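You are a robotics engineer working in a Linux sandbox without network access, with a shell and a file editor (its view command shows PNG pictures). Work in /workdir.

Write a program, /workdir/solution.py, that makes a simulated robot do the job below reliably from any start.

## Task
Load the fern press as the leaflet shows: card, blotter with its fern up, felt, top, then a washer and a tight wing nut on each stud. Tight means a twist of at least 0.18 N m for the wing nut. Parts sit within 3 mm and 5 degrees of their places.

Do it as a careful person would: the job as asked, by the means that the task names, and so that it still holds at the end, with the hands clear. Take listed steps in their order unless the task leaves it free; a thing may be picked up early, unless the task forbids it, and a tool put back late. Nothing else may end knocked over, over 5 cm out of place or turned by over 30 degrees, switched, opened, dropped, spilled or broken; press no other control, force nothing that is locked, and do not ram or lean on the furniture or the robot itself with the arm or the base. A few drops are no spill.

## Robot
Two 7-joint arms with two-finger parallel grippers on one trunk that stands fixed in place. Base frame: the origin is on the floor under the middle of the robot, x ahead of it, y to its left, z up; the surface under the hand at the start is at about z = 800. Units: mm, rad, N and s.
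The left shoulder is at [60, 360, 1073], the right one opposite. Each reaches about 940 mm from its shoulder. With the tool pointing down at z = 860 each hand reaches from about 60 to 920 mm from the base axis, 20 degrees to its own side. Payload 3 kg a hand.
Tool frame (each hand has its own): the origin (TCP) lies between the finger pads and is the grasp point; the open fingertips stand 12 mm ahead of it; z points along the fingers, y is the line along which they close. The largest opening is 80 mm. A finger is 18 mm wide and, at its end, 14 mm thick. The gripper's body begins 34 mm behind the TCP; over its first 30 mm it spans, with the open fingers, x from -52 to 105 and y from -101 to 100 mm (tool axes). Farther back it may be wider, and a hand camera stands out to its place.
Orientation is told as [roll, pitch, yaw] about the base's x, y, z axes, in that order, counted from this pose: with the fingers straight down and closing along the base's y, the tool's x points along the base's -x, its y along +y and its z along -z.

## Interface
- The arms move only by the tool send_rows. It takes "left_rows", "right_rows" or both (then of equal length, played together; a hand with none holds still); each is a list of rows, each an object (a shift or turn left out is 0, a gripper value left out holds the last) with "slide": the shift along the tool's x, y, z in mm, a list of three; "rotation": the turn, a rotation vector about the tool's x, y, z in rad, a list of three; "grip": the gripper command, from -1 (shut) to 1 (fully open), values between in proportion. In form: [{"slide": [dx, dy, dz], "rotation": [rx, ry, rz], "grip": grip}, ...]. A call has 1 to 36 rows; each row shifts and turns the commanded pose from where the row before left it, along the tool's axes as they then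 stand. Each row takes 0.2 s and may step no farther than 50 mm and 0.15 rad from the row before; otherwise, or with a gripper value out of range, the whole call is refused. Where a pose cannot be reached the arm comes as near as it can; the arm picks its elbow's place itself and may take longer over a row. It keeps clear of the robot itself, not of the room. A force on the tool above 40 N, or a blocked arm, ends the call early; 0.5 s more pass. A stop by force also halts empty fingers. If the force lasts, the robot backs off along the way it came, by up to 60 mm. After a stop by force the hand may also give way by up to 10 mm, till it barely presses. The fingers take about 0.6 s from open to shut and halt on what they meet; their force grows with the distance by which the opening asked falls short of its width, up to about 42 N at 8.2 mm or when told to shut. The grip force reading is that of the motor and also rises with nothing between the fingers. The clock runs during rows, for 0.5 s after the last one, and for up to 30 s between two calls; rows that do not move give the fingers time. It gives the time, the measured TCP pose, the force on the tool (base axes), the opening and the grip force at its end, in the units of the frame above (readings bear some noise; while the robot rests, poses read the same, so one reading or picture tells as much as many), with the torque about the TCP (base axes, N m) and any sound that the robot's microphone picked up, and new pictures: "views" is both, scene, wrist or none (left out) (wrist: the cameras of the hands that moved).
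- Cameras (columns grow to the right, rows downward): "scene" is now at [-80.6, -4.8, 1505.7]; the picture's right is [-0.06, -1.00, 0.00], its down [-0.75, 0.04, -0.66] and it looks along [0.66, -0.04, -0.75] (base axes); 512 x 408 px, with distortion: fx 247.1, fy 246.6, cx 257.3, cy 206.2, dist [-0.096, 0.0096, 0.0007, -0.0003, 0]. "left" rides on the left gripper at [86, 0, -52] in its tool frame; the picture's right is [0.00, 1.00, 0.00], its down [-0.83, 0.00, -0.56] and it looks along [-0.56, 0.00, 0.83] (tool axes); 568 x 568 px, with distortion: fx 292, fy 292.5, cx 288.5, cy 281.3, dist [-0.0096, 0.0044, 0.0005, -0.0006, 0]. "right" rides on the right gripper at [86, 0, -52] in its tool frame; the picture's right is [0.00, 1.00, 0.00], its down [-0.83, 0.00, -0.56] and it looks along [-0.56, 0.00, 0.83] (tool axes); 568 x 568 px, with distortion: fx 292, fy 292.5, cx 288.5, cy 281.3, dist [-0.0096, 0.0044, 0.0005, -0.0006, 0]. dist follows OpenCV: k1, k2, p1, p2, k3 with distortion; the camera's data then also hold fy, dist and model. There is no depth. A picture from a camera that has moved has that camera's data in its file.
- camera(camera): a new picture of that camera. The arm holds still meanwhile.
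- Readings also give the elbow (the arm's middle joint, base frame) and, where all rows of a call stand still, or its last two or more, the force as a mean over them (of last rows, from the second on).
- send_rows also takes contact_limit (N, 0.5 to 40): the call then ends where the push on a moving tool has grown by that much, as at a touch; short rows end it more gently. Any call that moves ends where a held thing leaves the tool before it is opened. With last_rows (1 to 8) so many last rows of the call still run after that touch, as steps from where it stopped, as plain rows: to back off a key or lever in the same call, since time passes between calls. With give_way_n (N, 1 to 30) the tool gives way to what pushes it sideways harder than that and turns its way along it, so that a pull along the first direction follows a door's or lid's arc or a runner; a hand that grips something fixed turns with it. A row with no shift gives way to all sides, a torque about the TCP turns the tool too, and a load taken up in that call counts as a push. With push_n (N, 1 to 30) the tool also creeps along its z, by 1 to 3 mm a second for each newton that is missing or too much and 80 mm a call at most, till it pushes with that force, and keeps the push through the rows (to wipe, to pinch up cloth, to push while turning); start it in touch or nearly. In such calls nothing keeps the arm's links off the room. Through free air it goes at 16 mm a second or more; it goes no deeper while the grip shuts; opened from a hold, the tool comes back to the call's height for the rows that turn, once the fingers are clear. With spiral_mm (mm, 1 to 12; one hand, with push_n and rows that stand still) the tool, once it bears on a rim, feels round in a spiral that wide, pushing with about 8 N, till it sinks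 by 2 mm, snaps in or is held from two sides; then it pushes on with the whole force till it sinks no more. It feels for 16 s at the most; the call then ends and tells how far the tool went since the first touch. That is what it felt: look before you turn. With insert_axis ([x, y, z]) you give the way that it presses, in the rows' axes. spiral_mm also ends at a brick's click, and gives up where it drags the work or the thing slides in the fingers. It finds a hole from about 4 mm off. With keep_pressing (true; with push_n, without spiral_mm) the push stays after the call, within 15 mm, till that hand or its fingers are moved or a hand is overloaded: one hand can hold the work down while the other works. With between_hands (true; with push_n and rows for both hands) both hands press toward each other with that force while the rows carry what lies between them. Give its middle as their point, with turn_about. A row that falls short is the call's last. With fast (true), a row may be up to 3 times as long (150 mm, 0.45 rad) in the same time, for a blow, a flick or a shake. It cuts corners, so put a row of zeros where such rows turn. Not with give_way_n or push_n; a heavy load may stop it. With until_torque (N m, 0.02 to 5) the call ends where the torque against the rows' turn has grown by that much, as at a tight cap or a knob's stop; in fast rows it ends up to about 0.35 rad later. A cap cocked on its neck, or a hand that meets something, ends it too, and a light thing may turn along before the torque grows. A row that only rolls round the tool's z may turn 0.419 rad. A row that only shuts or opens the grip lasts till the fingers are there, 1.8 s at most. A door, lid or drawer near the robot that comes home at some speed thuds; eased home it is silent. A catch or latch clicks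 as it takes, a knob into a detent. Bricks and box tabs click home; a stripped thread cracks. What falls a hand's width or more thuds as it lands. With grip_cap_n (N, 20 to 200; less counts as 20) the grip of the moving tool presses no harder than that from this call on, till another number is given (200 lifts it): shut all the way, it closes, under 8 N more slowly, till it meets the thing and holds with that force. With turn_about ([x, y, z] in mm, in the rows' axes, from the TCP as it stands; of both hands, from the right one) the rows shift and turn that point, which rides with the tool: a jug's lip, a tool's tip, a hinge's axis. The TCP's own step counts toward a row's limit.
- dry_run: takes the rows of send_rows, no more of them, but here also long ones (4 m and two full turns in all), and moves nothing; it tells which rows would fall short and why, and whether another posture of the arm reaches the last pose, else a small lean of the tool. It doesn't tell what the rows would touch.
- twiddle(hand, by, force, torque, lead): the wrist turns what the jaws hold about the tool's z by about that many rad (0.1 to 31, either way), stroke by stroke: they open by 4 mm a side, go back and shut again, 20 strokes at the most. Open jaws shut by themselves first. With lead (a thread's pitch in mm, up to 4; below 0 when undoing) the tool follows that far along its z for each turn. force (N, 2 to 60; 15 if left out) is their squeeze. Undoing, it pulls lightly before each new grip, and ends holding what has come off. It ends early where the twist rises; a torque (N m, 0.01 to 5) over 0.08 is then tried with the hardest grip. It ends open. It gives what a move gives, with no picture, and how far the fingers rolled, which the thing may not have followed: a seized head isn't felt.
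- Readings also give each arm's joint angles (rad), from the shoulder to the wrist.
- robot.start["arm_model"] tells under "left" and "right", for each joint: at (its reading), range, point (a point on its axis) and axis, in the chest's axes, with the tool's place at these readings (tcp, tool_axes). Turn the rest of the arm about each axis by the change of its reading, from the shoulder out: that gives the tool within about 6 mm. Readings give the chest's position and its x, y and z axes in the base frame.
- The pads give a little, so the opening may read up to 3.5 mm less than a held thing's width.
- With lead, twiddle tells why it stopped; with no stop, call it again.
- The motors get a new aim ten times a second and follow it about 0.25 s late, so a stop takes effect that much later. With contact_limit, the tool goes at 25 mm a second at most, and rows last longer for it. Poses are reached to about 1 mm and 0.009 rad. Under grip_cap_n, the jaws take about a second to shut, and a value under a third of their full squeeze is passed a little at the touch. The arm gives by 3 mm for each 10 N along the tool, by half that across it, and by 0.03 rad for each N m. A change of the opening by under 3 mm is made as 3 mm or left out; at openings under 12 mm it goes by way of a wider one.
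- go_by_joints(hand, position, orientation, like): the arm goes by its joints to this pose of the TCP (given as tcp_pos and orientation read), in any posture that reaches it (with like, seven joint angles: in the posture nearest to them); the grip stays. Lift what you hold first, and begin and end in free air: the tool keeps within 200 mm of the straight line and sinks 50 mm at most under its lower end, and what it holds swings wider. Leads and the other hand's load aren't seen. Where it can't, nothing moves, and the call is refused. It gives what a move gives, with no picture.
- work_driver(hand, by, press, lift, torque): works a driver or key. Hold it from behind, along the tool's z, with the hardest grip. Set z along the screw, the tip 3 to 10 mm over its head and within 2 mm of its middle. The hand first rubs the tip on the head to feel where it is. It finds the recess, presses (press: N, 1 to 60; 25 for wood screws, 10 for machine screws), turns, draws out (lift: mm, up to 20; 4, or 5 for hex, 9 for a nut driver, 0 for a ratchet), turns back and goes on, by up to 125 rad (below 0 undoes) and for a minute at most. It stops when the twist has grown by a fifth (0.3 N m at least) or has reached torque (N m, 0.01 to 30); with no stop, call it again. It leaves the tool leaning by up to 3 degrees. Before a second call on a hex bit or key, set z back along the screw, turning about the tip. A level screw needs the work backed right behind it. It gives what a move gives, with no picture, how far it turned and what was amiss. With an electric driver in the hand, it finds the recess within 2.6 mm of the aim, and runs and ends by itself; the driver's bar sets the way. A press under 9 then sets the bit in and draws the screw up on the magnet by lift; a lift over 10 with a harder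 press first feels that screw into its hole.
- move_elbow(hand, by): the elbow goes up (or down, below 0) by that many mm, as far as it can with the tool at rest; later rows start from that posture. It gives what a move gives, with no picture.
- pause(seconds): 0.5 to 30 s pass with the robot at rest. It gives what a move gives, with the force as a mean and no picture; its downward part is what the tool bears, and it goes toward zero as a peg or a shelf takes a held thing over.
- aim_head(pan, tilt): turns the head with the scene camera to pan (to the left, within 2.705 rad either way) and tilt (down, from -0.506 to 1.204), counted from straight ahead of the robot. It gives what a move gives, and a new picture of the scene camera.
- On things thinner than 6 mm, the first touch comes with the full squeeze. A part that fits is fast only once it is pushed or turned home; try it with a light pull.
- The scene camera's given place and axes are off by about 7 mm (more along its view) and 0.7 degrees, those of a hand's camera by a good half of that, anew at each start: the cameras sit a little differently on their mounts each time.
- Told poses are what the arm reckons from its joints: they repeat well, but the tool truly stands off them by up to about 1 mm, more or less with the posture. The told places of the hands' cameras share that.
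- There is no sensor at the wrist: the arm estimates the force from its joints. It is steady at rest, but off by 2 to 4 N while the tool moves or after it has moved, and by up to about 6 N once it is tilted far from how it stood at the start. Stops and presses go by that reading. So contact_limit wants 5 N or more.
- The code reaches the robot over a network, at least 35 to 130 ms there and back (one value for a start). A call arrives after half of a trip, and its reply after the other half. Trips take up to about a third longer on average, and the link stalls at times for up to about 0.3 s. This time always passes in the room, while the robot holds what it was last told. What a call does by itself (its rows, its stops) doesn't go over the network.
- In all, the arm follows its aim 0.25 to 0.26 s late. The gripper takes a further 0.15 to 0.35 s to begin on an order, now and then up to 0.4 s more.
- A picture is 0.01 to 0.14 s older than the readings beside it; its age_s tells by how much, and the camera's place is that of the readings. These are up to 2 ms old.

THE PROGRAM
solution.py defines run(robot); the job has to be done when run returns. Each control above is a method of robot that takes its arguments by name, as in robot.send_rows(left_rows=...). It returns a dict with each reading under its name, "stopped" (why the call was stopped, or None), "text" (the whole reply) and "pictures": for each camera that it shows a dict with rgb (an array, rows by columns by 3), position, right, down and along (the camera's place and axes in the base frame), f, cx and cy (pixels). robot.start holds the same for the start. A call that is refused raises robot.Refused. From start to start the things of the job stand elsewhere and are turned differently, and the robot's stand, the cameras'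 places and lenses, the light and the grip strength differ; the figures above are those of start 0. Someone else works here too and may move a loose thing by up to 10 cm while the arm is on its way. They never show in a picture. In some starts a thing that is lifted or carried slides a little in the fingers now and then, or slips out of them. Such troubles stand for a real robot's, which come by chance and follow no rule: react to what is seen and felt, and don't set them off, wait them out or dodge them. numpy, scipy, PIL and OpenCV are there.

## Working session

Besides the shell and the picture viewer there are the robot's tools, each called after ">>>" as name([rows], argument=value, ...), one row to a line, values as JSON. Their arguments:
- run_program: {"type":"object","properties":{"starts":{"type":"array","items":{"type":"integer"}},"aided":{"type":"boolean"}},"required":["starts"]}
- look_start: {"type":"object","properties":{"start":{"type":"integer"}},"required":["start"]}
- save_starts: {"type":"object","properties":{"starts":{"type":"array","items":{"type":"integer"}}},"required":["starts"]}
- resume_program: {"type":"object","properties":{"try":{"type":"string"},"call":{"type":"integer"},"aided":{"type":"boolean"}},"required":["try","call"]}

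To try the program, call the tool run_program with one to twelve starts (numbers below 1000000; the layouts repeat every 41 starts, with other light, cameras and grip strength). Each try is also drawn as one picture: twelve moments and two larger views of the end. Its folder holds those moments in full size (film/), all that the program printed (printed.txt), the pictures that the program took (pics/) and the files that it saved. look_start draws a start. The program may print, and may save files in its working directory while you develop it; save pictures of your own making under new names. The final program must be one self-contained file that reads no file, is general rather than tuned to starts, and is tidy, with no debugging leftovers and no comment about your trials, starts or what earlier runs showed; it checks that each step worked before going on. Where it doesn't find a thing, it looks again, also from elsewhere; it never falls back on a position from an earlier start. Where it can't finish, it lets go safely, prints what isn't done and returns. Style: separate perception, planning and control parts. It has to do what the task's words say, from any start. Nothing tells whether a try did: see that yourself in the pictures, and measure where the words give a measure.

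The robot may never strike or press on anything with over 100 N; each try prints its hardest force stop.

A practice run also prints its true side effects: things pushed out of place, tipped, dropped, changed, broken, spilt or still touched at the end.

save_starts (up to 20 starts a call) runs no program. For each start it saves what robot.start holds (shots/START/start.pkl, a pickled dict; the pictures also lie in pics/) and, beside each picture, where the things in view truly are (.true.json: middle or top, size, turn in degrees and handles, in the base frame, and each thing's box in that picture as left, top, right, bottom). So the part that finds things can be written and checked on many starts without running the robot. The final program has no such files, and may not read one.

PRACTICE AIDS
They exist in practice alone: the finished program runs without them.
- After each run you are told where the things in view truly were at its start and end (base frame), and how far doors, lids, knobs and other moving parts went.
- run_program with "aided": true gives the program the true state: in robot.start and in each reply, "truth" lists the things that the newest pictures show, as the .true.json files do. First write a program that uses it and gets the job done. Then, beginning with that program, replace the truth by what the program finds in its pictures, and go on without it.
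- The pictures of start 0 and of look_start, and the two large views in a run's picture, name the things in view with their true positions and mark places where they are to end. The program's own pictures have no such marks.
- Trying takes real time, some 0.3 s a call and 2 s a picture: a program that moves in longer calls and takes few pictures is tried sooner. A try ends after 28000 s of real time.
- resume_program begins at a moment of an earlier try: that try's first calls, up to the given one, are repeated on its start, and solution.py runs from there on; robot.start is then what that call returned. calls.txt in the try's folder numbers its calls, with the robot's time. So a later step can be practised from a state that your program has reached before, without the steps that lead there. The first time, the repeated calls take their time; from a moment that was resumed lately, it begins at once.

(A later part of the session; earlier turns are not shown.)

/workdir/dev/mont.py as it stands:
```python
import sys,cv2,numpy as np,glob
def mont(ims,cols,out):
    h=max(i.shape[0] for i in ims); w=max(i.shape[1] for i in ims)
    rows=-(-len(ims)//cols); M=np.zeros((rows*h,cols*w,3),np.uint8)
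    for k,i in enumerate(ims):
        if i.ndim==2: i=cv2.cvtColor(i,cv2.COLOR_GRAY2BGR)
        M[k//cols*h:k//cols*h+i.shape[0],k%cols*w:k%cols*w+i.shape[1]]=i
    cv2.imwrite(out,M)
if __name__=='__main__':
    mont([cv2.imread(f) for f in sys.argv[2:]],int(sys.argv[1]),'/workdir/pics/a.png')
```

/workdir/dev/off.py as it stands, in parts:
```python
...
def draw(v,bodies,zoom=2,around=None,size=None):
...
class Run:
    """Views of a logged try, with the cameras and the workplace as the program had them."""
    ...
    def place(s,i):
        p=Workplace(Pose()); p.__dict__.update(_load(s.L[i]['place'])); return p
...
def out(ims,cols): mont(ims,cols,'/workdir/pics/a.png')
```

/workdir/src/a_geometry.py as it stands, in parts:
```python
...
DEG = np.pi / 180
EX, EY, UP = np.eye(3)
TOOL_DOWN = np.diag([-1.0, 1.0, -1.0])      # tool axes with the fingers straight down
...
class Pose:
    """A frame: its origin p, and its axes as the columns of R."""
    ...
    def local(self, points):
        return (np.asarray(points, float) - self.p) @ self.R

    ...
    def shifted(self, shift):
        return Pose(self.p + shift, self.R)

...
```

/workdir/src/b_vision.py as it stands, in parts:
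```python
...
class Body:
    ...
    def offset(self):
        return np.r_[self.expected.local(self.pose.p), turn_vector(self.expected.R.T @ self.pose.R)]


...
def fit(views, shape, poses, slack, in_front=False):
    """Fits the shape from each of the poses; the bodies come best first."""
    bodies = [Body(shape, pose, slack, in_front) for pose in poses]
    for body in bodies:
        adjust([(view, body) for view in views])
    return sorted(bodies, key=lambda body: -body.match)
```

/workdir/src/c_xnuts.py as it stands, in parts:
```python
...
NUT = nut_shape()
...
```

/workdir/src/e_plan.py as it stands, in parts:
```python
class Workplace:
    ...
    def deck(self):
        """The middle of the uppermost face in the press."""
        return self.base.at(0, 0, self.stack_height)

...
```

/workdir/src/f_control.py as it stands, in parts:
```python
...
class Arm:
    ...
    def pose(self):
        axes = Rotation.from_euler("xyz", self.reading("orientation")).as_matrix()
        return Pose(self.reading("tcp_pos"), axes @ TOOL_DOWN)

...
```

```bash
cd /workdir; tail -16 runs/026_start37/out.txt | cut -c1-150; sed -n '/held top/,$p' runs/026_start0/out.txt | cut -c1-135 | sed 's/  */ /g' | head -215
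```

```text
Traceback (most recent call last):
  File "solution.py", line 1423, in sweep
    yield hand, [hand.look(self.place.board((x, y * hand.side, 0)), 260, -hand.side * yaw * DEG)
                 ~~~~~~~~~^^^^^^^^^^^^^^^^^^^^^^^^^^^^^^^^^^^^^^^^^^^^^^^^^^^^^^^^^^^^^^^^^^^^^^
  File "solution.py", line 1242, in look
    self.travel(look_pose(target, distance, tool_axes(yaw, lean, yaw + np.pi)), rest=1,
    ~~~~~~~~~~~^^^^^^^^^^^^^^^^^^^^^^^^^^^^^^^^^^^^^^^^^^^^^^^^^^^^^^^^^^^^^^^^^^^^^^^^
  File "solution.py", line 1231, in travel
    self.move(*corners, goal, **options)
    ~~~~~~~~~^^^^^^^^^^^^^^^^^^^^^^^^^^^
  File "solution.py", line 1183, in move
    raise Setback(stopped)
<run_path>.Setback: the pose is out of reach
242s #155 END real 320 cpu 13 pictures 46
190s #123 [33] held top 0.82 [600.5 0.9 889.1] yaw 0.3 tilt 0.0
190s #123 [33] press base 0.82 [574.8 0.2 810. ] yaw 0.1 tilt 0.0
192s #125 [34] held top 0.81 [597.2 0.6 874.3] yaw 0.3 tilt 0.1
192s #125 [34] press base 0.89 [574.9 0.1 810. ] yaw 0.1 tilt 0.0
202s #133 [35] press base 0.94 [574.8 0.3 809.9] yaw 0.3 tilt 0.0
215s #145 [41] nut 0.80 [-158.9 124. -2.4] tilt 87
221s #151 [44] nut 0.84 [-99.5 170.7 -0.5] tilt 1
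237s #164 [50] nut 0.80 [ -23.5 -216.8 6.5] tilt 90
243s #170 [53] nut 0.86 [ 140.4 -236. 6.4] tilt 90
250s #176 [56] washer 0.88 [429.4 -75.5 817.3] yaw 0.1 tilt 0.0
259s #183 washer in hand [ 0.1 -0. 6.7] [-0.9 0.1 6.7]
259s #183 [57] held washer 0.89 [429.8 -74.6 829.1] yaw 70.3 tilt 1.0
266s #189 [60] stud 0.95 [514.2 -60.3 809.5] yaw 0.3 tilt 0.0
266s #189 washer in hand [ 0.1 -0. 6.7] [-0.8 0.4 6.6]
266s #189 [60] held washer 0.94 [513.7 -60.7 890.9] yaw -179.8 tilt 0.5
272s #194 on stud [ 0.5 0.5 -8.9] [-0.6 0.3 0.2]
274s #197 [61] washer on its stud 0.82 [514.4 -60.4 852. ] yaw 0.0 tilt 0.0
280s #203 [64] washer 0.86 [429.5 -25.6 817.2] yaw 0.1 tilt 0.0
293s #212 washer in hand [-0.1 -0. 11.9] [ 0.6 0.5 11.4]
293s #212 [65] held washer 0.90 [429.9 -26.4 828.8] yaw -179.8 tilt 0.3
301s #218 [68] stud 0.88 [634.4 -60.2 809.4] yaw 0.3 tilt 0.0
301s #218 washer in hand [-0.1 -0. 11.9] [-1. 0.1 12.1]
301s #218 [68] held washer 0.50 [634.2 -60. 885.2] yaw -179.8 tilt 7.4
309s #226 on stud [ 0.7 -0.2 -9.7] [-0.7 0.2 1.5]
312s #229 [69] washer on its stud 0.84 [634.1 -60.7 852.1] yaw 0.0 tilt 0.0
323s #236 [72] washer 0.82 [429.8 75.6 817.1] yaw 0.1 tilt 0.0
332s #244 washer in hand [-0.1 0. 6.9] [ 0.2 -0.2 6.6]
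332s #244 [73] held washer 0.89 [429.8 75.6 829.2] yaw -69.7 tilt 0.3
340s #250 [76] stud 0.68 [634.8 60.6 809.8] yaw 0.3 tilt 0.0
340s #250 washer in hand [-0.1 0. 6.9] [-1.1 0.3 7. ]
340s #250 [76] held washer 0.79 [635.5 60.9 890.7] yaw 0.0 tilt 0.6
344s #252 on stud [-0.1 -0.1 -9.1] [-0.8 0.3 1.2]
346s #255 [77] washer on its stud 0.84 [635.1 59.9 851.9] yaw 0.0 tilt 0.0
352s #261 [80] washer 0.82 [429.9 25.8 817.3] yaw 0.1 tilt 0.0
363s #270 washer in hand [ 0.2 0. 12. ] [ 0.7 -0.6 11. ]
363s #270 [81] held washer 0.87 [430.8 26.7 829.2] yaw 180.0 tilt 0.1
369s #276 [84] stud 0.68 [514.8 60.3 809.5] yaw 0.3 tilt 0.0
369s #276 washer in hand [ 0.2 0. 12. ] [-0.1 0.1 11.9]
369s #276 [84] held washer 0.79 [514.7 59.6 885.8] yaw 0.1 tilt 0.1
378s #285 on stud [-0.3 0.1 -8.9] [-0.6 -0.6 0.9]
381s #288 [85] washer on its stud 0.82 [516.1 60.4 851.7] yaw 0.0 tilt 0.0
387s #294 [88] nut 0.78 [-99.3 170.3 -0.6] tilt 0
402s #306 [92] stud 0.71 [635. 60.8 809.9] yaw 0.3 tilt 0.0
408s #311 on stud [ 0.2 0.1 -8.2] [-2.1 -0.1 3. ]
410s #313 stroke 180/180 op 13.0 [-0.3 -0.1 12.5] [-1.9 1.5 6.4] T 0.04 
418s #317 stroke 90/90 op 13.0 [ 0.1 0. 13.7] [-1.6 0.2 0.2] T -0.1 
430s #325 [95] nut 0.75 [ -23.7 -216.8 6.6] tilt 90
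441s #333 [96] nut in hand 0.57 op 32.8/34.0 lean 90 -> 99 [ 0. 1.8 -0.7] [ 9.2 1.7 -0.5]
452s #338 set down [ 0.2 -0.1 23.5] [-0.1 -0.1 0.5]
466s #345 [99] nut 0.78 [ 46.4 -51.2 42.5] tilt 1
481s #357 [103] stud 0.85 [515. -59.8 809.7] yaw 0.3 tilt 0.0
486s #361 on stud [-0. 0.8 -7.8] [-0.1 -0.4 4.3]
489s #363 stroke 180/180 op 13.0 [-0.5 -0.2 12.5] [-4.3 -0.4 6.5] T 0.03 
498s #369 stroke 90/90 op 13.0 [-0.1 -0.3 12.8] [-0.2 -0.1 1.1] T 0.02 
510s #377 [106] nut 0.68 [-157.7 123.4 -2.4] tilt 86
524s #385 [107] nut in hand 0.33 op 14.3/14.0 lean 27 -> 27 [-1.1 -1. -0.1] [-1.7 0.5 -0.3]
537s #390 set down [ 0.8 0.2 22.7] [-1. 0.1 -0.3]
543s #396 [110] nut 0.85 [-98.3 214.9 6.5] tilt 90
556s #405 [111] nut in hand 0.86 op 31.9/34.0 lean 91 -> 90 [-0.2 0.1 0.2] [-0.7 -0.7 -0.2]
563s #406 !! set_down<turn_nut ['stopped in row 31 (left hand): the held thing left the tool; the commanded pose is now the measured
563s #406 load_nut: stopped in row 31 (left hand): the held thing left the tool; the commanded pose is now the measured one
576s #413 [114] nut 0.75 [ 140.5 -235.6 6.3] tilt 90
586s #421 [115] nut in hand 0.96 op 33.0/34.0 lean 90 -> 91 [-0.5 0.6 -0. ] [ 1.1 0.9 -0.7]
601s #427 set down [-0.6 -0.7 23.2] [-0.7 -0.6 1.1]
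611s #433 [118] nut 0.86 [ 45.1 -51.1 42.4] tilt 1
628s #446 [122] stud 0.94 [634.8 -59.3 809.6] yaw 0.3 tilt 0.0
637s #455 on stud [-0.1 -0.1 -7.3] [-0.4 0.2 2.7]
640s #457 stroke 180/180 op 13.0 [-0.3 -0.3 12.6] [-1.3 0.9 1.7] T 0.01 
648s #462 stroke 90/90 op 13.0 [-0. 0.3 12.9] [0.2 1.6 0.8] T -0.02 
662s #475 [128] nut 0.03 [214.5 -5.8 -4.2] tilt 65
668s #481 [131] nut 0.00 [216.8 -62.9 20.7] tilt 109
684s #494 [137] nut 0.71 [52.6 33.4 42.5] tilt 2
691s #500 [140] nut 0.35 [219.5 67.6 8.9] tilt 173
697s #506 [143] nut 0.79 [52.5 33.2 42.4] tilt 2
713s #518 [147] stud 0.65 [515.2 61.4 809.7] yaw 0.3 tilt 0.0
717s #520 on stud [-0.6 -0.1 -7.8] [-3.1 1.4 5.5]
720s #522 stroke 180/180 op 13.0 [ 0.2 0. 12.9] [-4.4 1.5 8.3] T 0.07 
727s #526 stroke 90/90 op 13.0 [-0.3 -0.1 13.5] [-0.9 -0.9 1.1] T -0.05 
735s #530 [148] press base 0.77 [573.8 -0.1 809.8] yaw 0.2 tilt 0.0
743s #532 hold [ 1.3 0.4 -0.8] [-0.3 -0.4 3.8] 0.8
744s #533 hold [ 0.5 -0.4 -1.3] [ 0.1 -0.2 6.2] 0.8
744s #534 hold [ 1. -0.3 -1.3] [-0.4 -0.1 7.3] 0.8
745s #535 hold [ 1.1 -0.1 -1.5] [-0.2 -1.6 7.3] 0.8
753s #542 [151] nut on its stud 0.84 [634.2 61.2 859.2] yaw -89.0 tilt 0.1
761s #547 stroke 91/91 op 13.0 [-0.5 0. 13.4] [-0.5 0.2 0. ] T -0.09 
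770s #553 stroke 181/180 op 13.0 [-1.3 0. 13.2] [-5.3 2.1 2.3] T 0.03 
780s #559 stroke 181/180 op 13.0 [-0.3 -0.2 12.9] [-5.4 -0.5 0.5] T 0.04 
790s #566 stroke 180/180 op 13.0 [ 0.5 0. 13. ] [-1.1 0.6 0.4] T 0.03 
800s #572 stroke 180/180 op 13.0 [-0.3 0.1 13.3] [-4.1 -0.2 -0.6] T 0.04 
809s #578 stroke 180/180 op 13.0 [ 0.2 0.1 12.5] [-1.7 -0.2 0.3] T 0.06 
819s #585 stroke 180/180 op 13.0 [-0.3 -0.1 12.8] [-0.4 0.2 0.8] T 0.0 
829s #591 stroke 180/180 op 13.0 [-0.3 0.2 12.7] [-0.8 1.3 1.2] T -0.03 
839s #597 stroke 180/180 op 13.0 [-0.8 -0.2 13.3] [-5.3 1.7 0.4] T -0.01 
848s #601 stroke 180/180 op 13.0 [-0. 0.1 11.8] [-1.3 4.7 0.1] T -0.01 
858s #607 stroke 180/180 op 13.0 [-0.2 -0.2 13.1] [-4.6 1.5 0.9] T 0.09 
868s #612 stroke 180/180 op 13.0 [-0.3 0.4 12.1] [-3.1 1.1 0.5] T 0.01 
878s #617 stroke 180/180 op 13.0 [-0. 0.4 12.9] [-0.4 0.2 0.1] T -0.04 
889s #622 stroke 180/180 op 13.0 [-0.2 0. 12.8] [-1. 2.6 0.2] T -0.04 
898s #626 stroke 180/180 op 13.0 [-0.1 0. 13.7] [ 0.3 -0.2 0.3] T -0.01 
909s #631 !! screw_stroke<tighten ['stopped in row 13 (left hand): the torque grew by the amount asked; the commanded pose is now th
909s #631 stroke 175/180 op 12.3 [ 0.7 -0.5 13.4] [-0.9 0.6 1.5] T 0.19 LOCKED
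910s #632 tightened 2 -0.1529154446488974 7.667969336353053 [-2.2 -1.7 5. ]
915s #638 [154] nut on its stud 0.70 [515. 64.6 859.5] yaw -92.0 tilt 1.7
924s #645 stroke 88/88 op 13.0 [ 0.3 -0.2 13.5] [-2.7 0.7 1. ] T 0.02 
934s #652 stroke 180/180 op 13.0 [-0.3 0.2 13.2] [-1.8 -2.6 0.3] T -0.09 
943s #658 stroke 180/180 op 13.0 [-0.2 -0. 13.3] [-1.1 -0.7 3.1] T -0.01 
952s #662 stroke 180/180 op 13.0 [-0.6 0.2 12.2] [-2.5 -0.1 -0.3] T 0.14 
960s #666 stroke 180/180 op 13.0 [-0.5 0.5 12.1] [-2.5 1. 2.9] T 0.03 
969s #670 stroke 180/180 op 13.0 [-0.5 0.7 12. ] [-2. 2.2 1.1] T -0.04 
979s #677 stroke 180/180 op 13.0 [-0.5 0.4 13.5] [-1.6 3.1 0.1] T -0.06 
989s #684 stroke 180/180 op 13.0 [-0.5 0.9 13.4] [-1.6 3.2 -0.1] T -0.08 
998s #689 stroke 180/180 op 13.0 [-0.5 0.7 12. ] [-2.2 5.3 2.2] T 0.03 
1007s #694 stroke 180/180 op 13.0 [-0.4 0.8 12.1] [-5.6 2.8 0.9] T -0.08 
1018s #700 stroke 180/180 op 13.0 [ 0.5 -0. 12.8] [-1.1 -2. 1. ] T -0.11 
1027s #705 stroke 180/180 op 13.0 [-0.7 0.1 12.9] [-4.8 0.8 1.1] T -0.1 
1036s #709 stroke 180/180 op 13.0 [-0.5 0.6 12.2] [-1.1 -0.7 1. ] T -0.07 
1047s #716 stroke 181/180 op 13.0 [-0.6 0.4 13.3] [-4.8 3. 1.4] T 0.12 
1058s #721 stroke 181/180 op 13.0 [-0.5 0.3 13.1] [-2.6 3.4 0.6] T 0.0 
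1066s #725 !! screw_stroke<tighten ['stopped in row 12 (left hand): the torque grew by the amount asked; the commanded pose is now t
1066s #725 stroke 140/180 op 12.3 [ 1.1 1.3 14.4] [-1. 2.4 0.2] T 0.4 LOCKED
1067s #726 tightened 3 0.3156781607025323 7.565469980211901 [-4.4 -3.1 3.7]
1079s #730 [155] press base 0.27 [569.7 2.6 809.5] yaw -2.6 tilt 0.0
1081s #732 [156] press base 0.65 [557.5 -7.3 809.6] yaw -14.3 tilt 0.0
1083s #734 [157] press base 0.85 [558.3 -7.3 809.7] yaw -15.2 tilt 0.0
1091s #736 hold [ 0.4 -1.3 -2.4] [-3.9 -1.2 3.1] 2.3
1091s #737 hold [ 0.3 -1.1 -2.4] [-4.6 -0.6 6.8] 2.3
1092s #738 hold [ 0.4 -0.9 -2.5] [-4.7 -0.5 7. ] 2.3
1093s #739 hold [ 0.1 -1.1 -2.5] [-4.8 -0.5 9.4] 2.3
1101s #746 [160] nut on its stud 0.78 [483.7 -49.9 859.2] yaw -106.3 tilt 2.4
1109s #753 stroke 89/89 op 13.0 [ 0.3 -0.1 13.6] [0.4 0.3 1.5] T -0.12 
1120s #760 stroke 180/180 op 13.0 [-0.1 0.3 13.4] [-0.6 0.6 2.8] T -0.09 
1128s #765 stroke 180/180 op 13.0 [-0.3 -0. 13. ] [-0.3 0.6 1.1] T -0.11 
1138s #772 stroke 180/180 op 13.0 [-0.6 0.1 12.6] [-3.8 -0.7 1.3] T 0.03 
1147s #776 stroke 180/180 op 13.0 [-0.3 -0.1 13.5] [-0.6 -0.9 3.5] T 0.03 
1156s #780 stroke 180/180 op 13.0 [-0.1 -0.3 13.1] [-0.9 0.2 4. ] T -0.03 
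1164s #785 stroke 180/180 op 13.0 [-0.7 0.1 12.9] [-4.5 -2. 2.3] T -0.02 
1175s #791 stroke 180/180 op 13.0 [-0.9 0.2 13.4] [-4.6 -0.2 2.3] T -0.21 
1184s #795 stroke 180/180 op 13.0 [-0.6 0.2 12.2] [-3.9 0.2 0.7] T -0.13 
1197s #802 stroke 180/180 op 13.0 [-0.6 0.3 12.6] [-3.7 -1.6 0.5] T 0.03 
1206s #807 stroke 180/180 op 13.0 [-0.5 -0.3 13.1] [-3.6 -0.1 1.4] T -0.11 
1218s #814 stroke 180/180 op 12.8 [-0.4 -0.1 13.9] [0. 0.4 0.9] T -0.01 
1227s #819 stroke 180/180 op 13.0 [-0.8 0.1 13.4] [-3.4 -2.6 0.7] T -0.15 
1236s #824 stroke 180/180 op 13.0 [-0.8 0.1 13.5] [ 1. -0.6 0.8] T -0.03 
1246s #829 stroke 180/180 op 12.8 [-0.9 0.2 14. ] [-4.2 -0.9 1.3] T 0.07 
1256s #834 !! screw_stroke<tighten ['stopped in row 10 (right hand): the torque grew by the amount asked; the commanded pose is now 
1256s #834 stroke 119/180 op 12.1 [-0.5 0.3 14.2] [-1.3 -0.4 0.5] T 0.06 LOCKED
1257s #835 tightened 0 0.019848666881671306 7.502066891756272 [-4. -1.3 1.7]
1263s #841 [163] nut on its stud 0.88 [592. -98.7 859.1] yaw -88.8 tilt 0.4
1270s #846 stroke 107/106 op 13.0 [-0.5 0.3 13.4] [-0.2 1.1 -0.1] T 0.14 
1278s #850 stroke 180/180 op 13.0 [-0.3 0. 13. ] [-0.5 -0.4 0.9] T -0.04 
1287s #856 stroke 180/180 op 13.0 [-0.6 0. 12.9] [-0.5 0. 0.1] T -0.02 
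1297s #863 stroke 180/180 op 13.0 [-0.4 -0.3 13.4] [-0.1 0.3 2.7] T -0.11 
1305s #867 stroke 180/180 op 13.0 [-0.6 0.2 11.9] [-0.7 0.5 0.6] T -0.07 
1313s #871 stroke 180/180 op 13.0 [-0.4 0.3 11.7] [-1.3 0. 0.4] T 0.05 
1323s #877 stroke 181/180 op 13.0 [-0.2 -0.7 12.7] [ 0.2 -4.1 1. ] T -0.12 
1332s #882 stroke 180/180 op 13.0 [-0.5 1. 12.2] [0.3 0.7 0.7] T -0.12 
1342s #887 stroke 180/180 op 13.0 [-0.2 0.1 12.2] [ 0. -0.6 0.1] T -0.22 
1352s #893 stroke 180/180 op 13.0 [ 0. 0.4 13.1] [-0.9 2.3 0.8] T -0.11 
1362s #899 stroke 180/180 op 13.0 [ 0. -0.2 12.6] [-0.6 0.6 0.6] T -0.1 
1373s #904 stroke 180/180 op 13.0 [-0.2 -0.2 13. ] [-0.3 1.1 -0.5] T -0.13 
1385s #911 stroke 180/180 op 13.0 [-0.1 -0.3 13.2] [-1.1 -2.5 0.3] T 0.05 
1395s #915 stroke 180/180 op 13.0 [-1.1 0.4 13.2] [-0.3 0.6 -0.6] T -0.1 
1408s #922 stroke 180/180 op 13.0 [-0.7 0.4 13.4] [ 0.3 0.6 -1.1] T -0.09 
1418s #926 stroke 180/180 op 12.8 [-1.2 -0.3 14.1] [-2.1 -1.5 0.9] T 0.06 
1430s #932 !! screw_stroke<tighten ['stopped in row 13 (right hand): the torque grew by the amount asked; the commanded pose is now 
1430s #932 stroke 179/180 op 12.3 [-0.5 -0.3 12.9] [ 0.5 -1.2 1.4] T 0.08 LOCKED
1431s #933 tightened 1 -0.7488721978440935 8.218337653941148 [-3.5 -2.1 2.4]
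1449s #940 END real 7629 cpu 36 pictures 166
```

View /workdir/runs/026_start0/film.png

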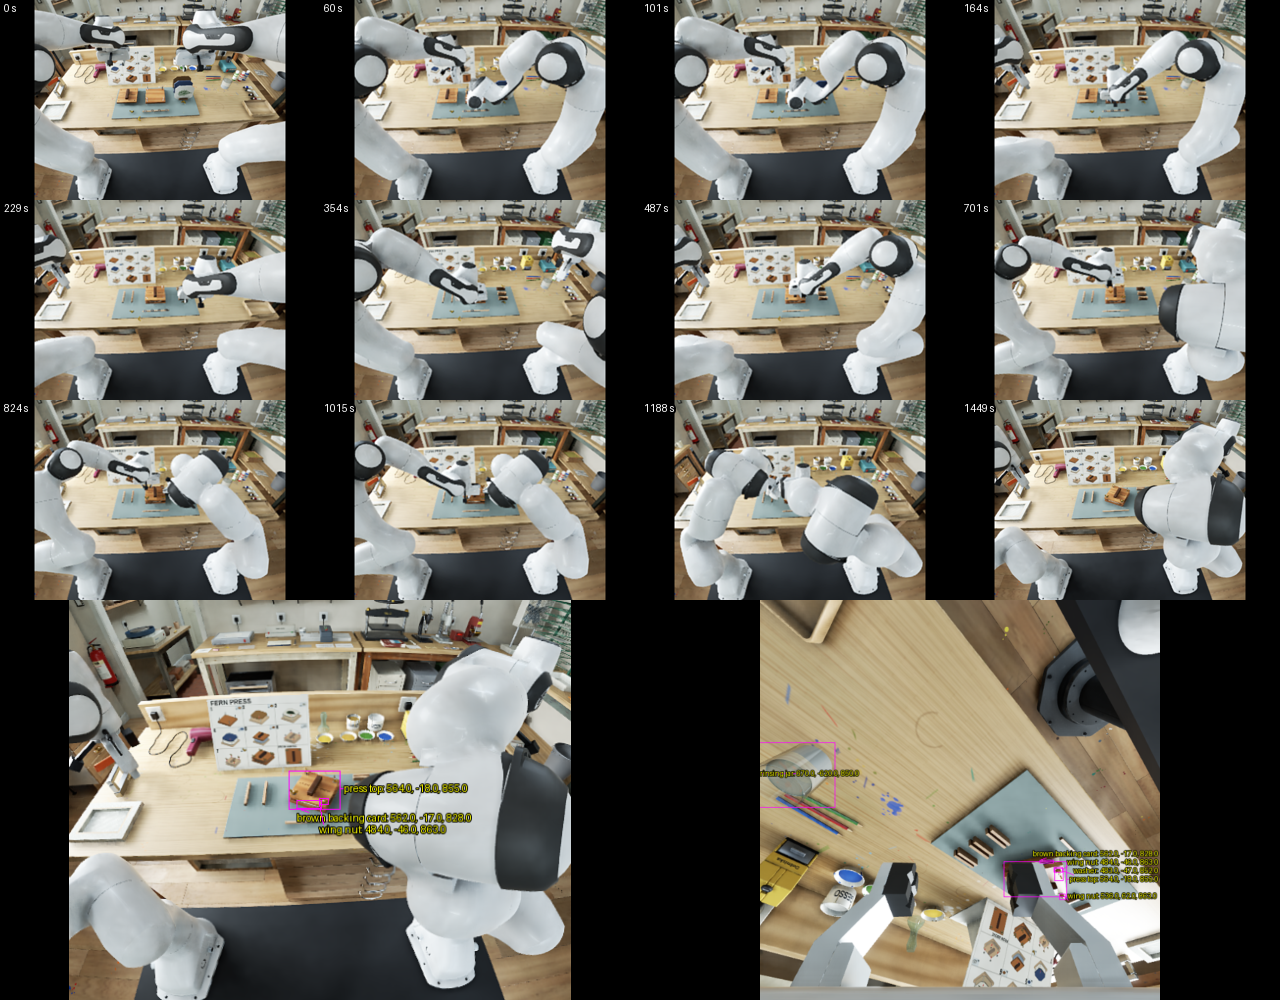

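```bash
cd /workdir
ls runs/026_start0/pics | head -3; ls -l --time-style=full-iso runs/026_start0/pics | awk 'NR%24==2{print $7,$9}' | head -16; grep "out of reach" runs/026_start37/out.txt | cut -c1-220; cat > /tmp/a.py <<'E'
import sys; sys.path.insert(0,'/workdir/dev')
from off import *
R=Run('026_start0')
for i in (12,35,45,46,47,50,53,56,60,68,70,95,99,103,104,114,118,122,125,134,148,149,155,160,164): e=R.L[i]['read']; print(i,R.L[i]['tag'][:14],np.array(e['right_joint angles']).round(1),np.array(e['right_elbow']).astype(int),np.array(e['right_tcp_pos']).astype(int),np.array(e['left_joint angles']).round(1))
ims=[R[i].e['pic']['rgb'][...,::-1] for i in (164,165,92)]
out(ims,3)
E
python3 /tmp/a.py
```

```text
000_left.json
000_left.png
000_right.json
00:00:00.000000000 000_left.json
00:00:00.000000000 026_right.json
00:00:00.000000000 075_left.json
00:00:00.000000000 135_left.json
00:00:00.000000000 177_left.json
00:00:00.000000000 204_right.json
00:00:00.000000000 250_right.json
00:00:00.000000000 295_left.json
00:00:00.000000000 343_left.json
00:00:00.000000000 414_left.json
00:00:00.000000000 474_right.json
00:00:00.000000000 521_right.json
00:00:00.000000000 547_left.json
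00:00:00.000000000 686_left.json
00:00:00.000000000 998_left.json
226s #146    !! sweep<find_nuts ['right hand out of reach, approached as far as the arm can: row 5 (row 5: joint 2, 4 at its end (1 is at the shoulder); short by 12.0 mm and 0.035 rad)']
226s #146 find_nuts: the pose is out of reach
230s #149    !! sweep<find_nuts ['right hand out of reach, approached as far as the arm can: row 5 (row 5: joint 2, 4 at its end (1 is at the shoulder); short by 12.0 mm and 0.035 rad)']
230s #149 find_nuts: the pose is out of reach
<run_path>.Setback: the pose is out of reach
12 view_racked<pi [ 0.2  0.1  0.1  2.1 -0.   1.   1.8] [ 171 -333 1379] [ 603 -214 1016] [ 0.  -0.7 -0.3  2.5 -0.2  1.3 -0.9]
35 find_base<run [-0.2 -0.6 -0.1  2.5 -0.1  1.3 -1. ] [ -60 -343 1376] [ 399 -469 1130] [ 0.4  0.3  0.2  2.  -0.1  0.9  0.7]
45 sweep<find_nut [ 0.1  0.1  0.1  2.2 -0.   0.8 -1.4] [ 173 -339 1379] [ 588 -248  972] [-0.1 -0.6 -0.2  2.5 -0.1  1.3 -1. ]
46 sweep<find_nut [ 0.  -0.5  0.4  2.8  0.3  0.8  0.2] [ -36 -330 1383] [ 375 -230  973] [-0.1 -0.6 -0.2  2.5 -0.1  1.3 -1. ]
47 sweep<find_nut [ 0.1 -0.3  0.7  2.6  0.2  0.8  0.6] [  33 -310 1394] [374 -69 973] [-0.1 -0.6 -0.2  2.5 -0.1  1.3 -1. ]
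50 close_views<in [-0.2  0.   0.5  2.5 -0.   0.6 -2.8] [ 148 -336 1387] [ 498 -215  906] [-0.1 -0.6 -0.2  2.5 -0.1  1.3 -1. ]
53 close_views<in [ 0.2  0.4 -0.1  1.9  0.   0.8  0.2] [ 263 -314 1325] [ 674 -242  906] [-0.1 -0.6 -0.2  2.5 -0.1  1.3 -1. ]
56 close_views<in [ 0.4  0.   0.2  2.5 -0.   0.6 -2.5] [ 137 -305 1385] [429 -75 906] [-0.1 -0.6 -0.2  2.5 -0.1  1.3 -1. ]
60 pinpoint_stud< [ 0.2  0.3  0.4  2.2 -0.2  0.7 -2.4] [ 208 -298 1357] [514 -60 897] [-0.1 -0.6 -0.2  2.5 -0.1  1.3 -1. ]
68 pinpoint_stud< [ 0.1  0.6  0.4  1.8 -0.3  0.8 -2.5] [ 284 -302 1302] [635 -59 897] [-0.1 -0.6 -0.2  2.5 -0.1  1.3 -1. ]
70 close_views<in [-0.5 -0.6  0.2  2.5  0.1  1.3 -1.2] [ -39 -284 1374] [ 400 -469 1129] [ 0.1  0.1  0.6  2.5 -0.   0.6  0.7]
95 close_views<in [-0.8  0.1  1.1  2.5 -0.1  0.6 -2.7] [ 156 -352 1385] [ 500 -212  907] [ 0.2 -0.7 -0.4  2.5 -0.3  1.3 -0.8]
99 close_views<in [ 0.3  0.4  0.2  2.  -0.1  0.8  0.6] [ 231 -283 1340] [574 -49 915] [ 0.2 -0.7 -0.4  2.5 -0.3  1.3 -0.8]
103 pinpoint_stud< [-0.2  0.3  0.7  2.2 -0.4  0.7 -2.3] [ 230 -330 1351] [515 -60 897] [ 0.2 -0.7 -0.4  2.5 -0.3  1.3 -0.8]
104 close_views<in [-0.3 -0.6 -0.   2.5 -0.   1.3 -1.1] [ -55 -325 1377] [ 401 -470 1130] [ 0.4 -0.2  0.3  2.7  0.1  0.6  0.6]
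114 close_views<in [-0.5  0.6  0.8  1.9 -0.6  0.9 -2.6] [ 286 -426 1299] [ 677 -239  906] [-0.2 -0.6 -0.1  2.5 -0.1  1.3 -1. ]
118 close_views<in [-0.5  0.7  1.1  2.  -0.8  1.  -2.1] [ 301 -398 1287] [574 -49 914] [-0.2 -0.6 -0.1  2.5 -0.1  1.3 -1. ]
122 pinpoint_stud< [-0.4  0.8  1.   1.8 -0.8  1.  -2.2] [ 332 -393 1250] [635 -59 897] [-0.2 -0.6 -0.1  2.5 -0.1  1.3 -1. ]
125 sweep<find_nut [-0.6 -0.8  1.3  2.5  0.9  1.1  0.1] [ -75 -168 1301] [373 -69 971] [-0.2 -0.6 -0.1  2.5 -0.1  1.3 -1. ]
134 sweep<find_nut [-1.1 -0.8  0.6  2.5  0.4  1.4 -1.5] [  14 -185 1344] [ 400 -471 1130] [ 0.1 -0.3  0.6  2.6  0.2  0.8  0.6]
148 find_base<tigh [-1.3 -1.   1.7  1.9  1.   1.3  0. ] [  74  -83 1245] [538   0 965] [-0.7 -0.7  0.3  2.5  0.2  1.3 -1.3]
149 close_views<ti [-2.  -0.8  2.1  2.1  2.   1.6  0.7] [ 225 -145 1255] [575 -73 863] [-0.2  0.6  0.8  1.8 -0.6  1.   0.8]
155 find_base<tigh [-1.2 -0.8  0.6  2.5  0.5  1.4 -1.6] [  28 -166 1334] [ 398 -471 1132] [-1.7 -0.4  2.3  2.   0.4  0.9  0.4]
160 close_views<ti [-1.2 -0.7  1.8  2.2  0.9  1.  -2.8] [  54 -131 1307] [483 -49 923] [-2.3 -0.7  2.4  2.   1.6  1.6  0.6]
164 _after<run [-1.3 -0.9  0.7  2.5  0.6  1.5 -1.6] [  53 -137 1313] [ 399 -470 1129] [-1.8 -0.3  2.4  2.   0.3  0.9  0.5]
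```

View /workdir/pics/a.png

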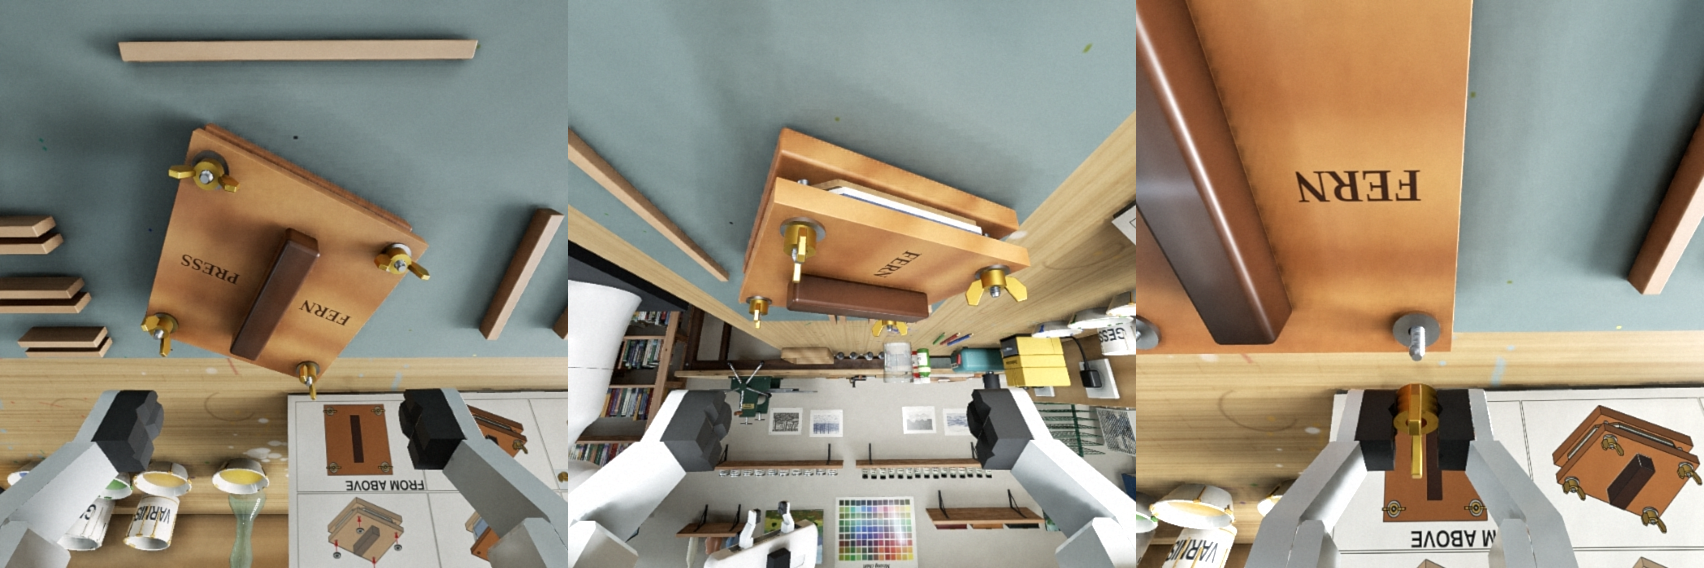

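```bash
cd /workdir; cat > /tmp/a.py <<'E'
import sys; sys.path.insert(0,'/workdir/dev')
from off import *
R=Run('026_start0'); ims=[]
held=Pose((0,0,13.5),TOOL_DOWN)
for i in (89,92,100,103,119,122,144,147):
    v=R[i]; o=[]
    for slid in (-6,-4,-2,0,2,4,6):
        b=fit([v],NUT,[v.tool@held.shifted(UP*slid)],(.2,.5,2,.01,.05,.1),True)[0]; o.append(f"{b.match:.2f}/{v.tool.local(b.pose.p)[2]:.1f}")
    b=fit([v],NUT,[v.tool@held],(1,.5,1,.01,.2,.1),True)[0]
    print(i,*o,'|',round(b.match,2),v.tool.local(b.pose.p),b.offset()[3:]/DEG); ims.append(draw(v,[b],3,b.pose((0,0,9)),(300,400)))
for i in (96,107,111,115):
    v=R[i]; ims.append(draw(v,[],2,v.tool((0,0,5)),(300,400)))
out(ims,6)
for i in (149,152,158,161):
    V=[R[i+k] for k in range(3)]; p=R.place(i); print([round(float(n.p[2]-p.deck.p[2]),1) for n in p.nut_on.values()])
print(R.L[150]['read']['text'][:1500])
E
python3 /tmp/a.py
```

```text
89 0.48/7.7 0.56/9.7 0.85/12.5 0.72/13.3 0.53/15.5 0.55/17.8 0.44/20.0 | 0.77 [-1.55 -0.58 14.05] [-0.05  1.55 -0.62]
92 0.46/7.6 0.56/9.4 0.74/12.0 0.73/12.9 0.49/15.3 0.58/17.5 0.47/19.7 | 0.72 [-0.91 -0.04 13.32] [-0.13  1.26 -0.27]
100 0.54/7.5 0.61/9.5 0.69/12.6 0.82/12.8 0.56/15.5 0.42/18.2 0.42/19.5 | 0.8 [ 0.09 -0.1  12.76] [-0.43  0.14 -0.03]
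103 0.59/7.6 0.64/9.3 0.89/12.6 0.70/13.4 0.67/15.3 0.60/18.1 0.52/19.4 | 0.8 [-0.87 -0.3  13.94] [-0.39  2.4   0.62]
119 0.63/7.4 0.55/9.6 0.54/12.0 0.86/13.4 0.55/15.2 0.51/17.5 0.46/19.6 | 0.87 [ 0.22  0.08 13.25] [ 0.08  0.34 -1.16]
122 0.46/7.5 0.52/9.8 0.66/11.6 0.89/13.5 0.58/15.0 0.57/17.1 0.58/19.6 | 0.88 [ 0.53  0.24 13.27] [-0.08 -0.05  0.47]
144 0.59/7.6 0.61/10.0 0.57/11.6 0.82/13.4 0.56/15.8 0.58/17.7 0.42/19.4 | 0.83 [-0.11 -0.26 13.47] [-0.22 -0.56 -0.8 ]
147 0.53/7.7 0.56/9.5 0.59/12.1 0.92/13.1 0.39/15.6 0.49/17.5 0.50/19.0 | 0.92 [-0.09  0.01 13.13] [-0.3  -0.25 -0.75]
[7.5, 7.6, 8.1, 7.7]
[-0.2, 7.6, 8.1, 7.7]
[-0.2, 7.6, 8.1, 0.3]
[-0.2, 0.0, 8.1, 0.3]
taken
```

View /workdir/pics/a.png

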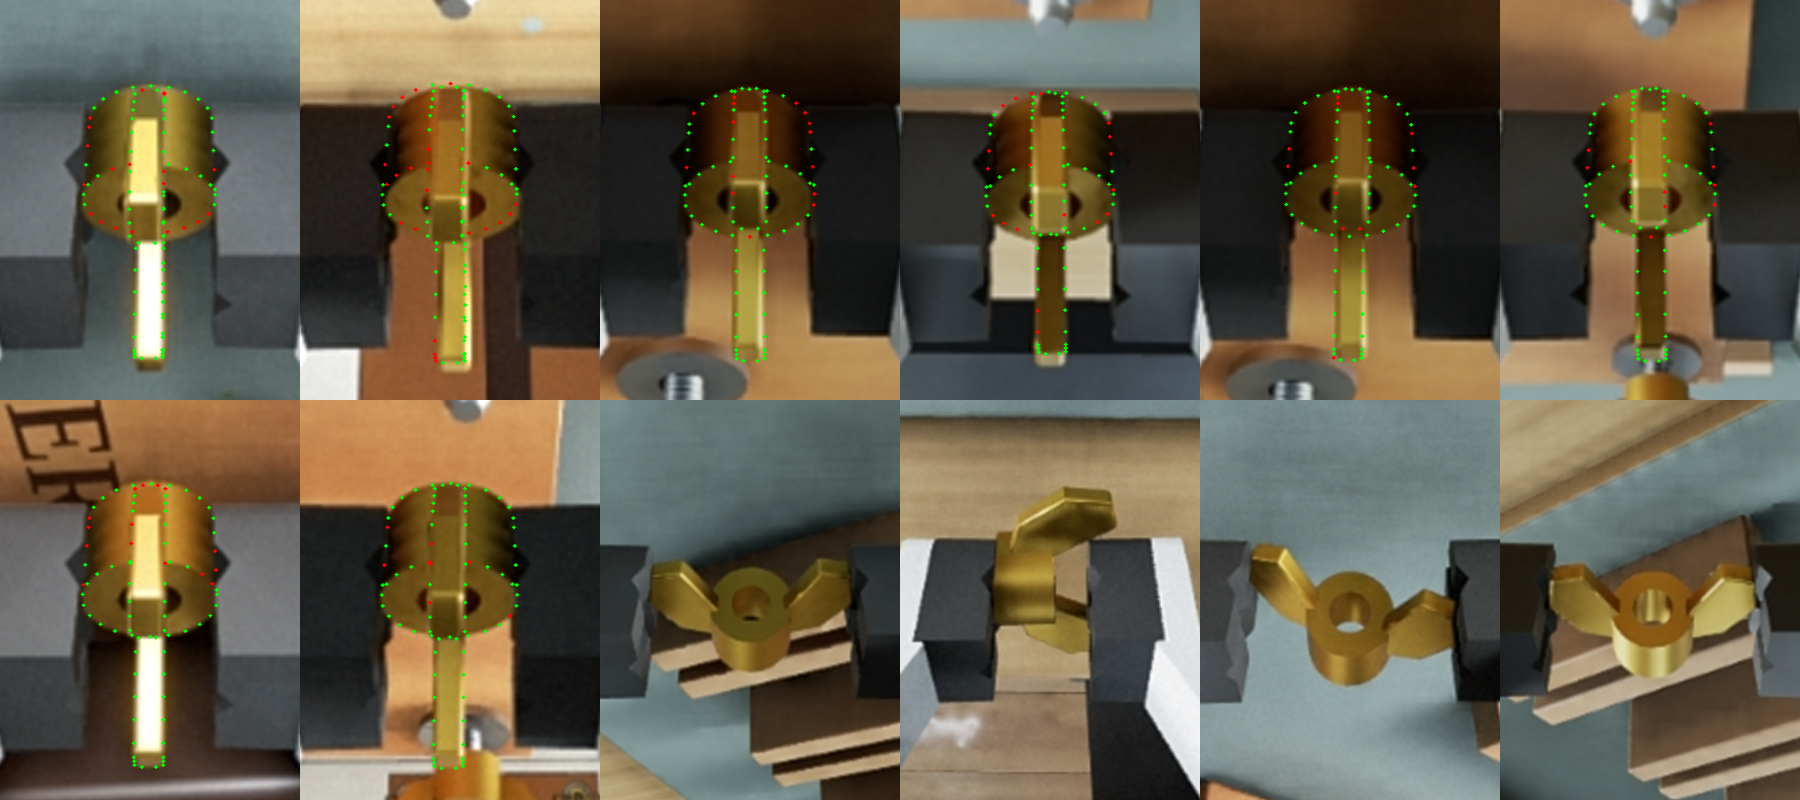

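```bash
cd /workdir; ls; ls src dev; wc -l src/*.py; cat build.sh
```

```text
build.sh
dev
pics
runs
shots
solution.py
src
start0
tab.py
dev:
after1.py
aid.py
base0.py
cal0.npy
cal0left.npy
cal0right.npy
cam.py
e1.py
e2.py
e3.py
e4.py
e5.py
e6.py
ed.py
m1.py
m2.py
m3.py
mont.py
n1.py
off.py
p1.py
show.py
t1.py
t2.py
t3.py
wrap.py

src:
a_geometry.py
b_vision.py
c_parts.py
c_xnuts.py
d_kin.py
e_plan.py
f_control.py
g_job.py
  157 src/a_geometry.py
  255 src/b_vision.py
  192 src/c_parts.py
   84 src/c_xnuts.py
   66 src/d_kin.py
  324 src/e_plan.py
  229 src/f_control.py
  466 src/g_job.py
 1773 total
#!/bin/bash
# build.sh            -> final solution; build.sh dev [extra files] -> with logging
cd /workdir; if [ "$1" = dev ]; then shift; cat src/*.py dev/wrap.py "$@" > solution.py; else cat src/*.py > solution.py; fi
python3 -c "import runpy; runpy.run_path('solution.py')" && wc -l solution.py
```

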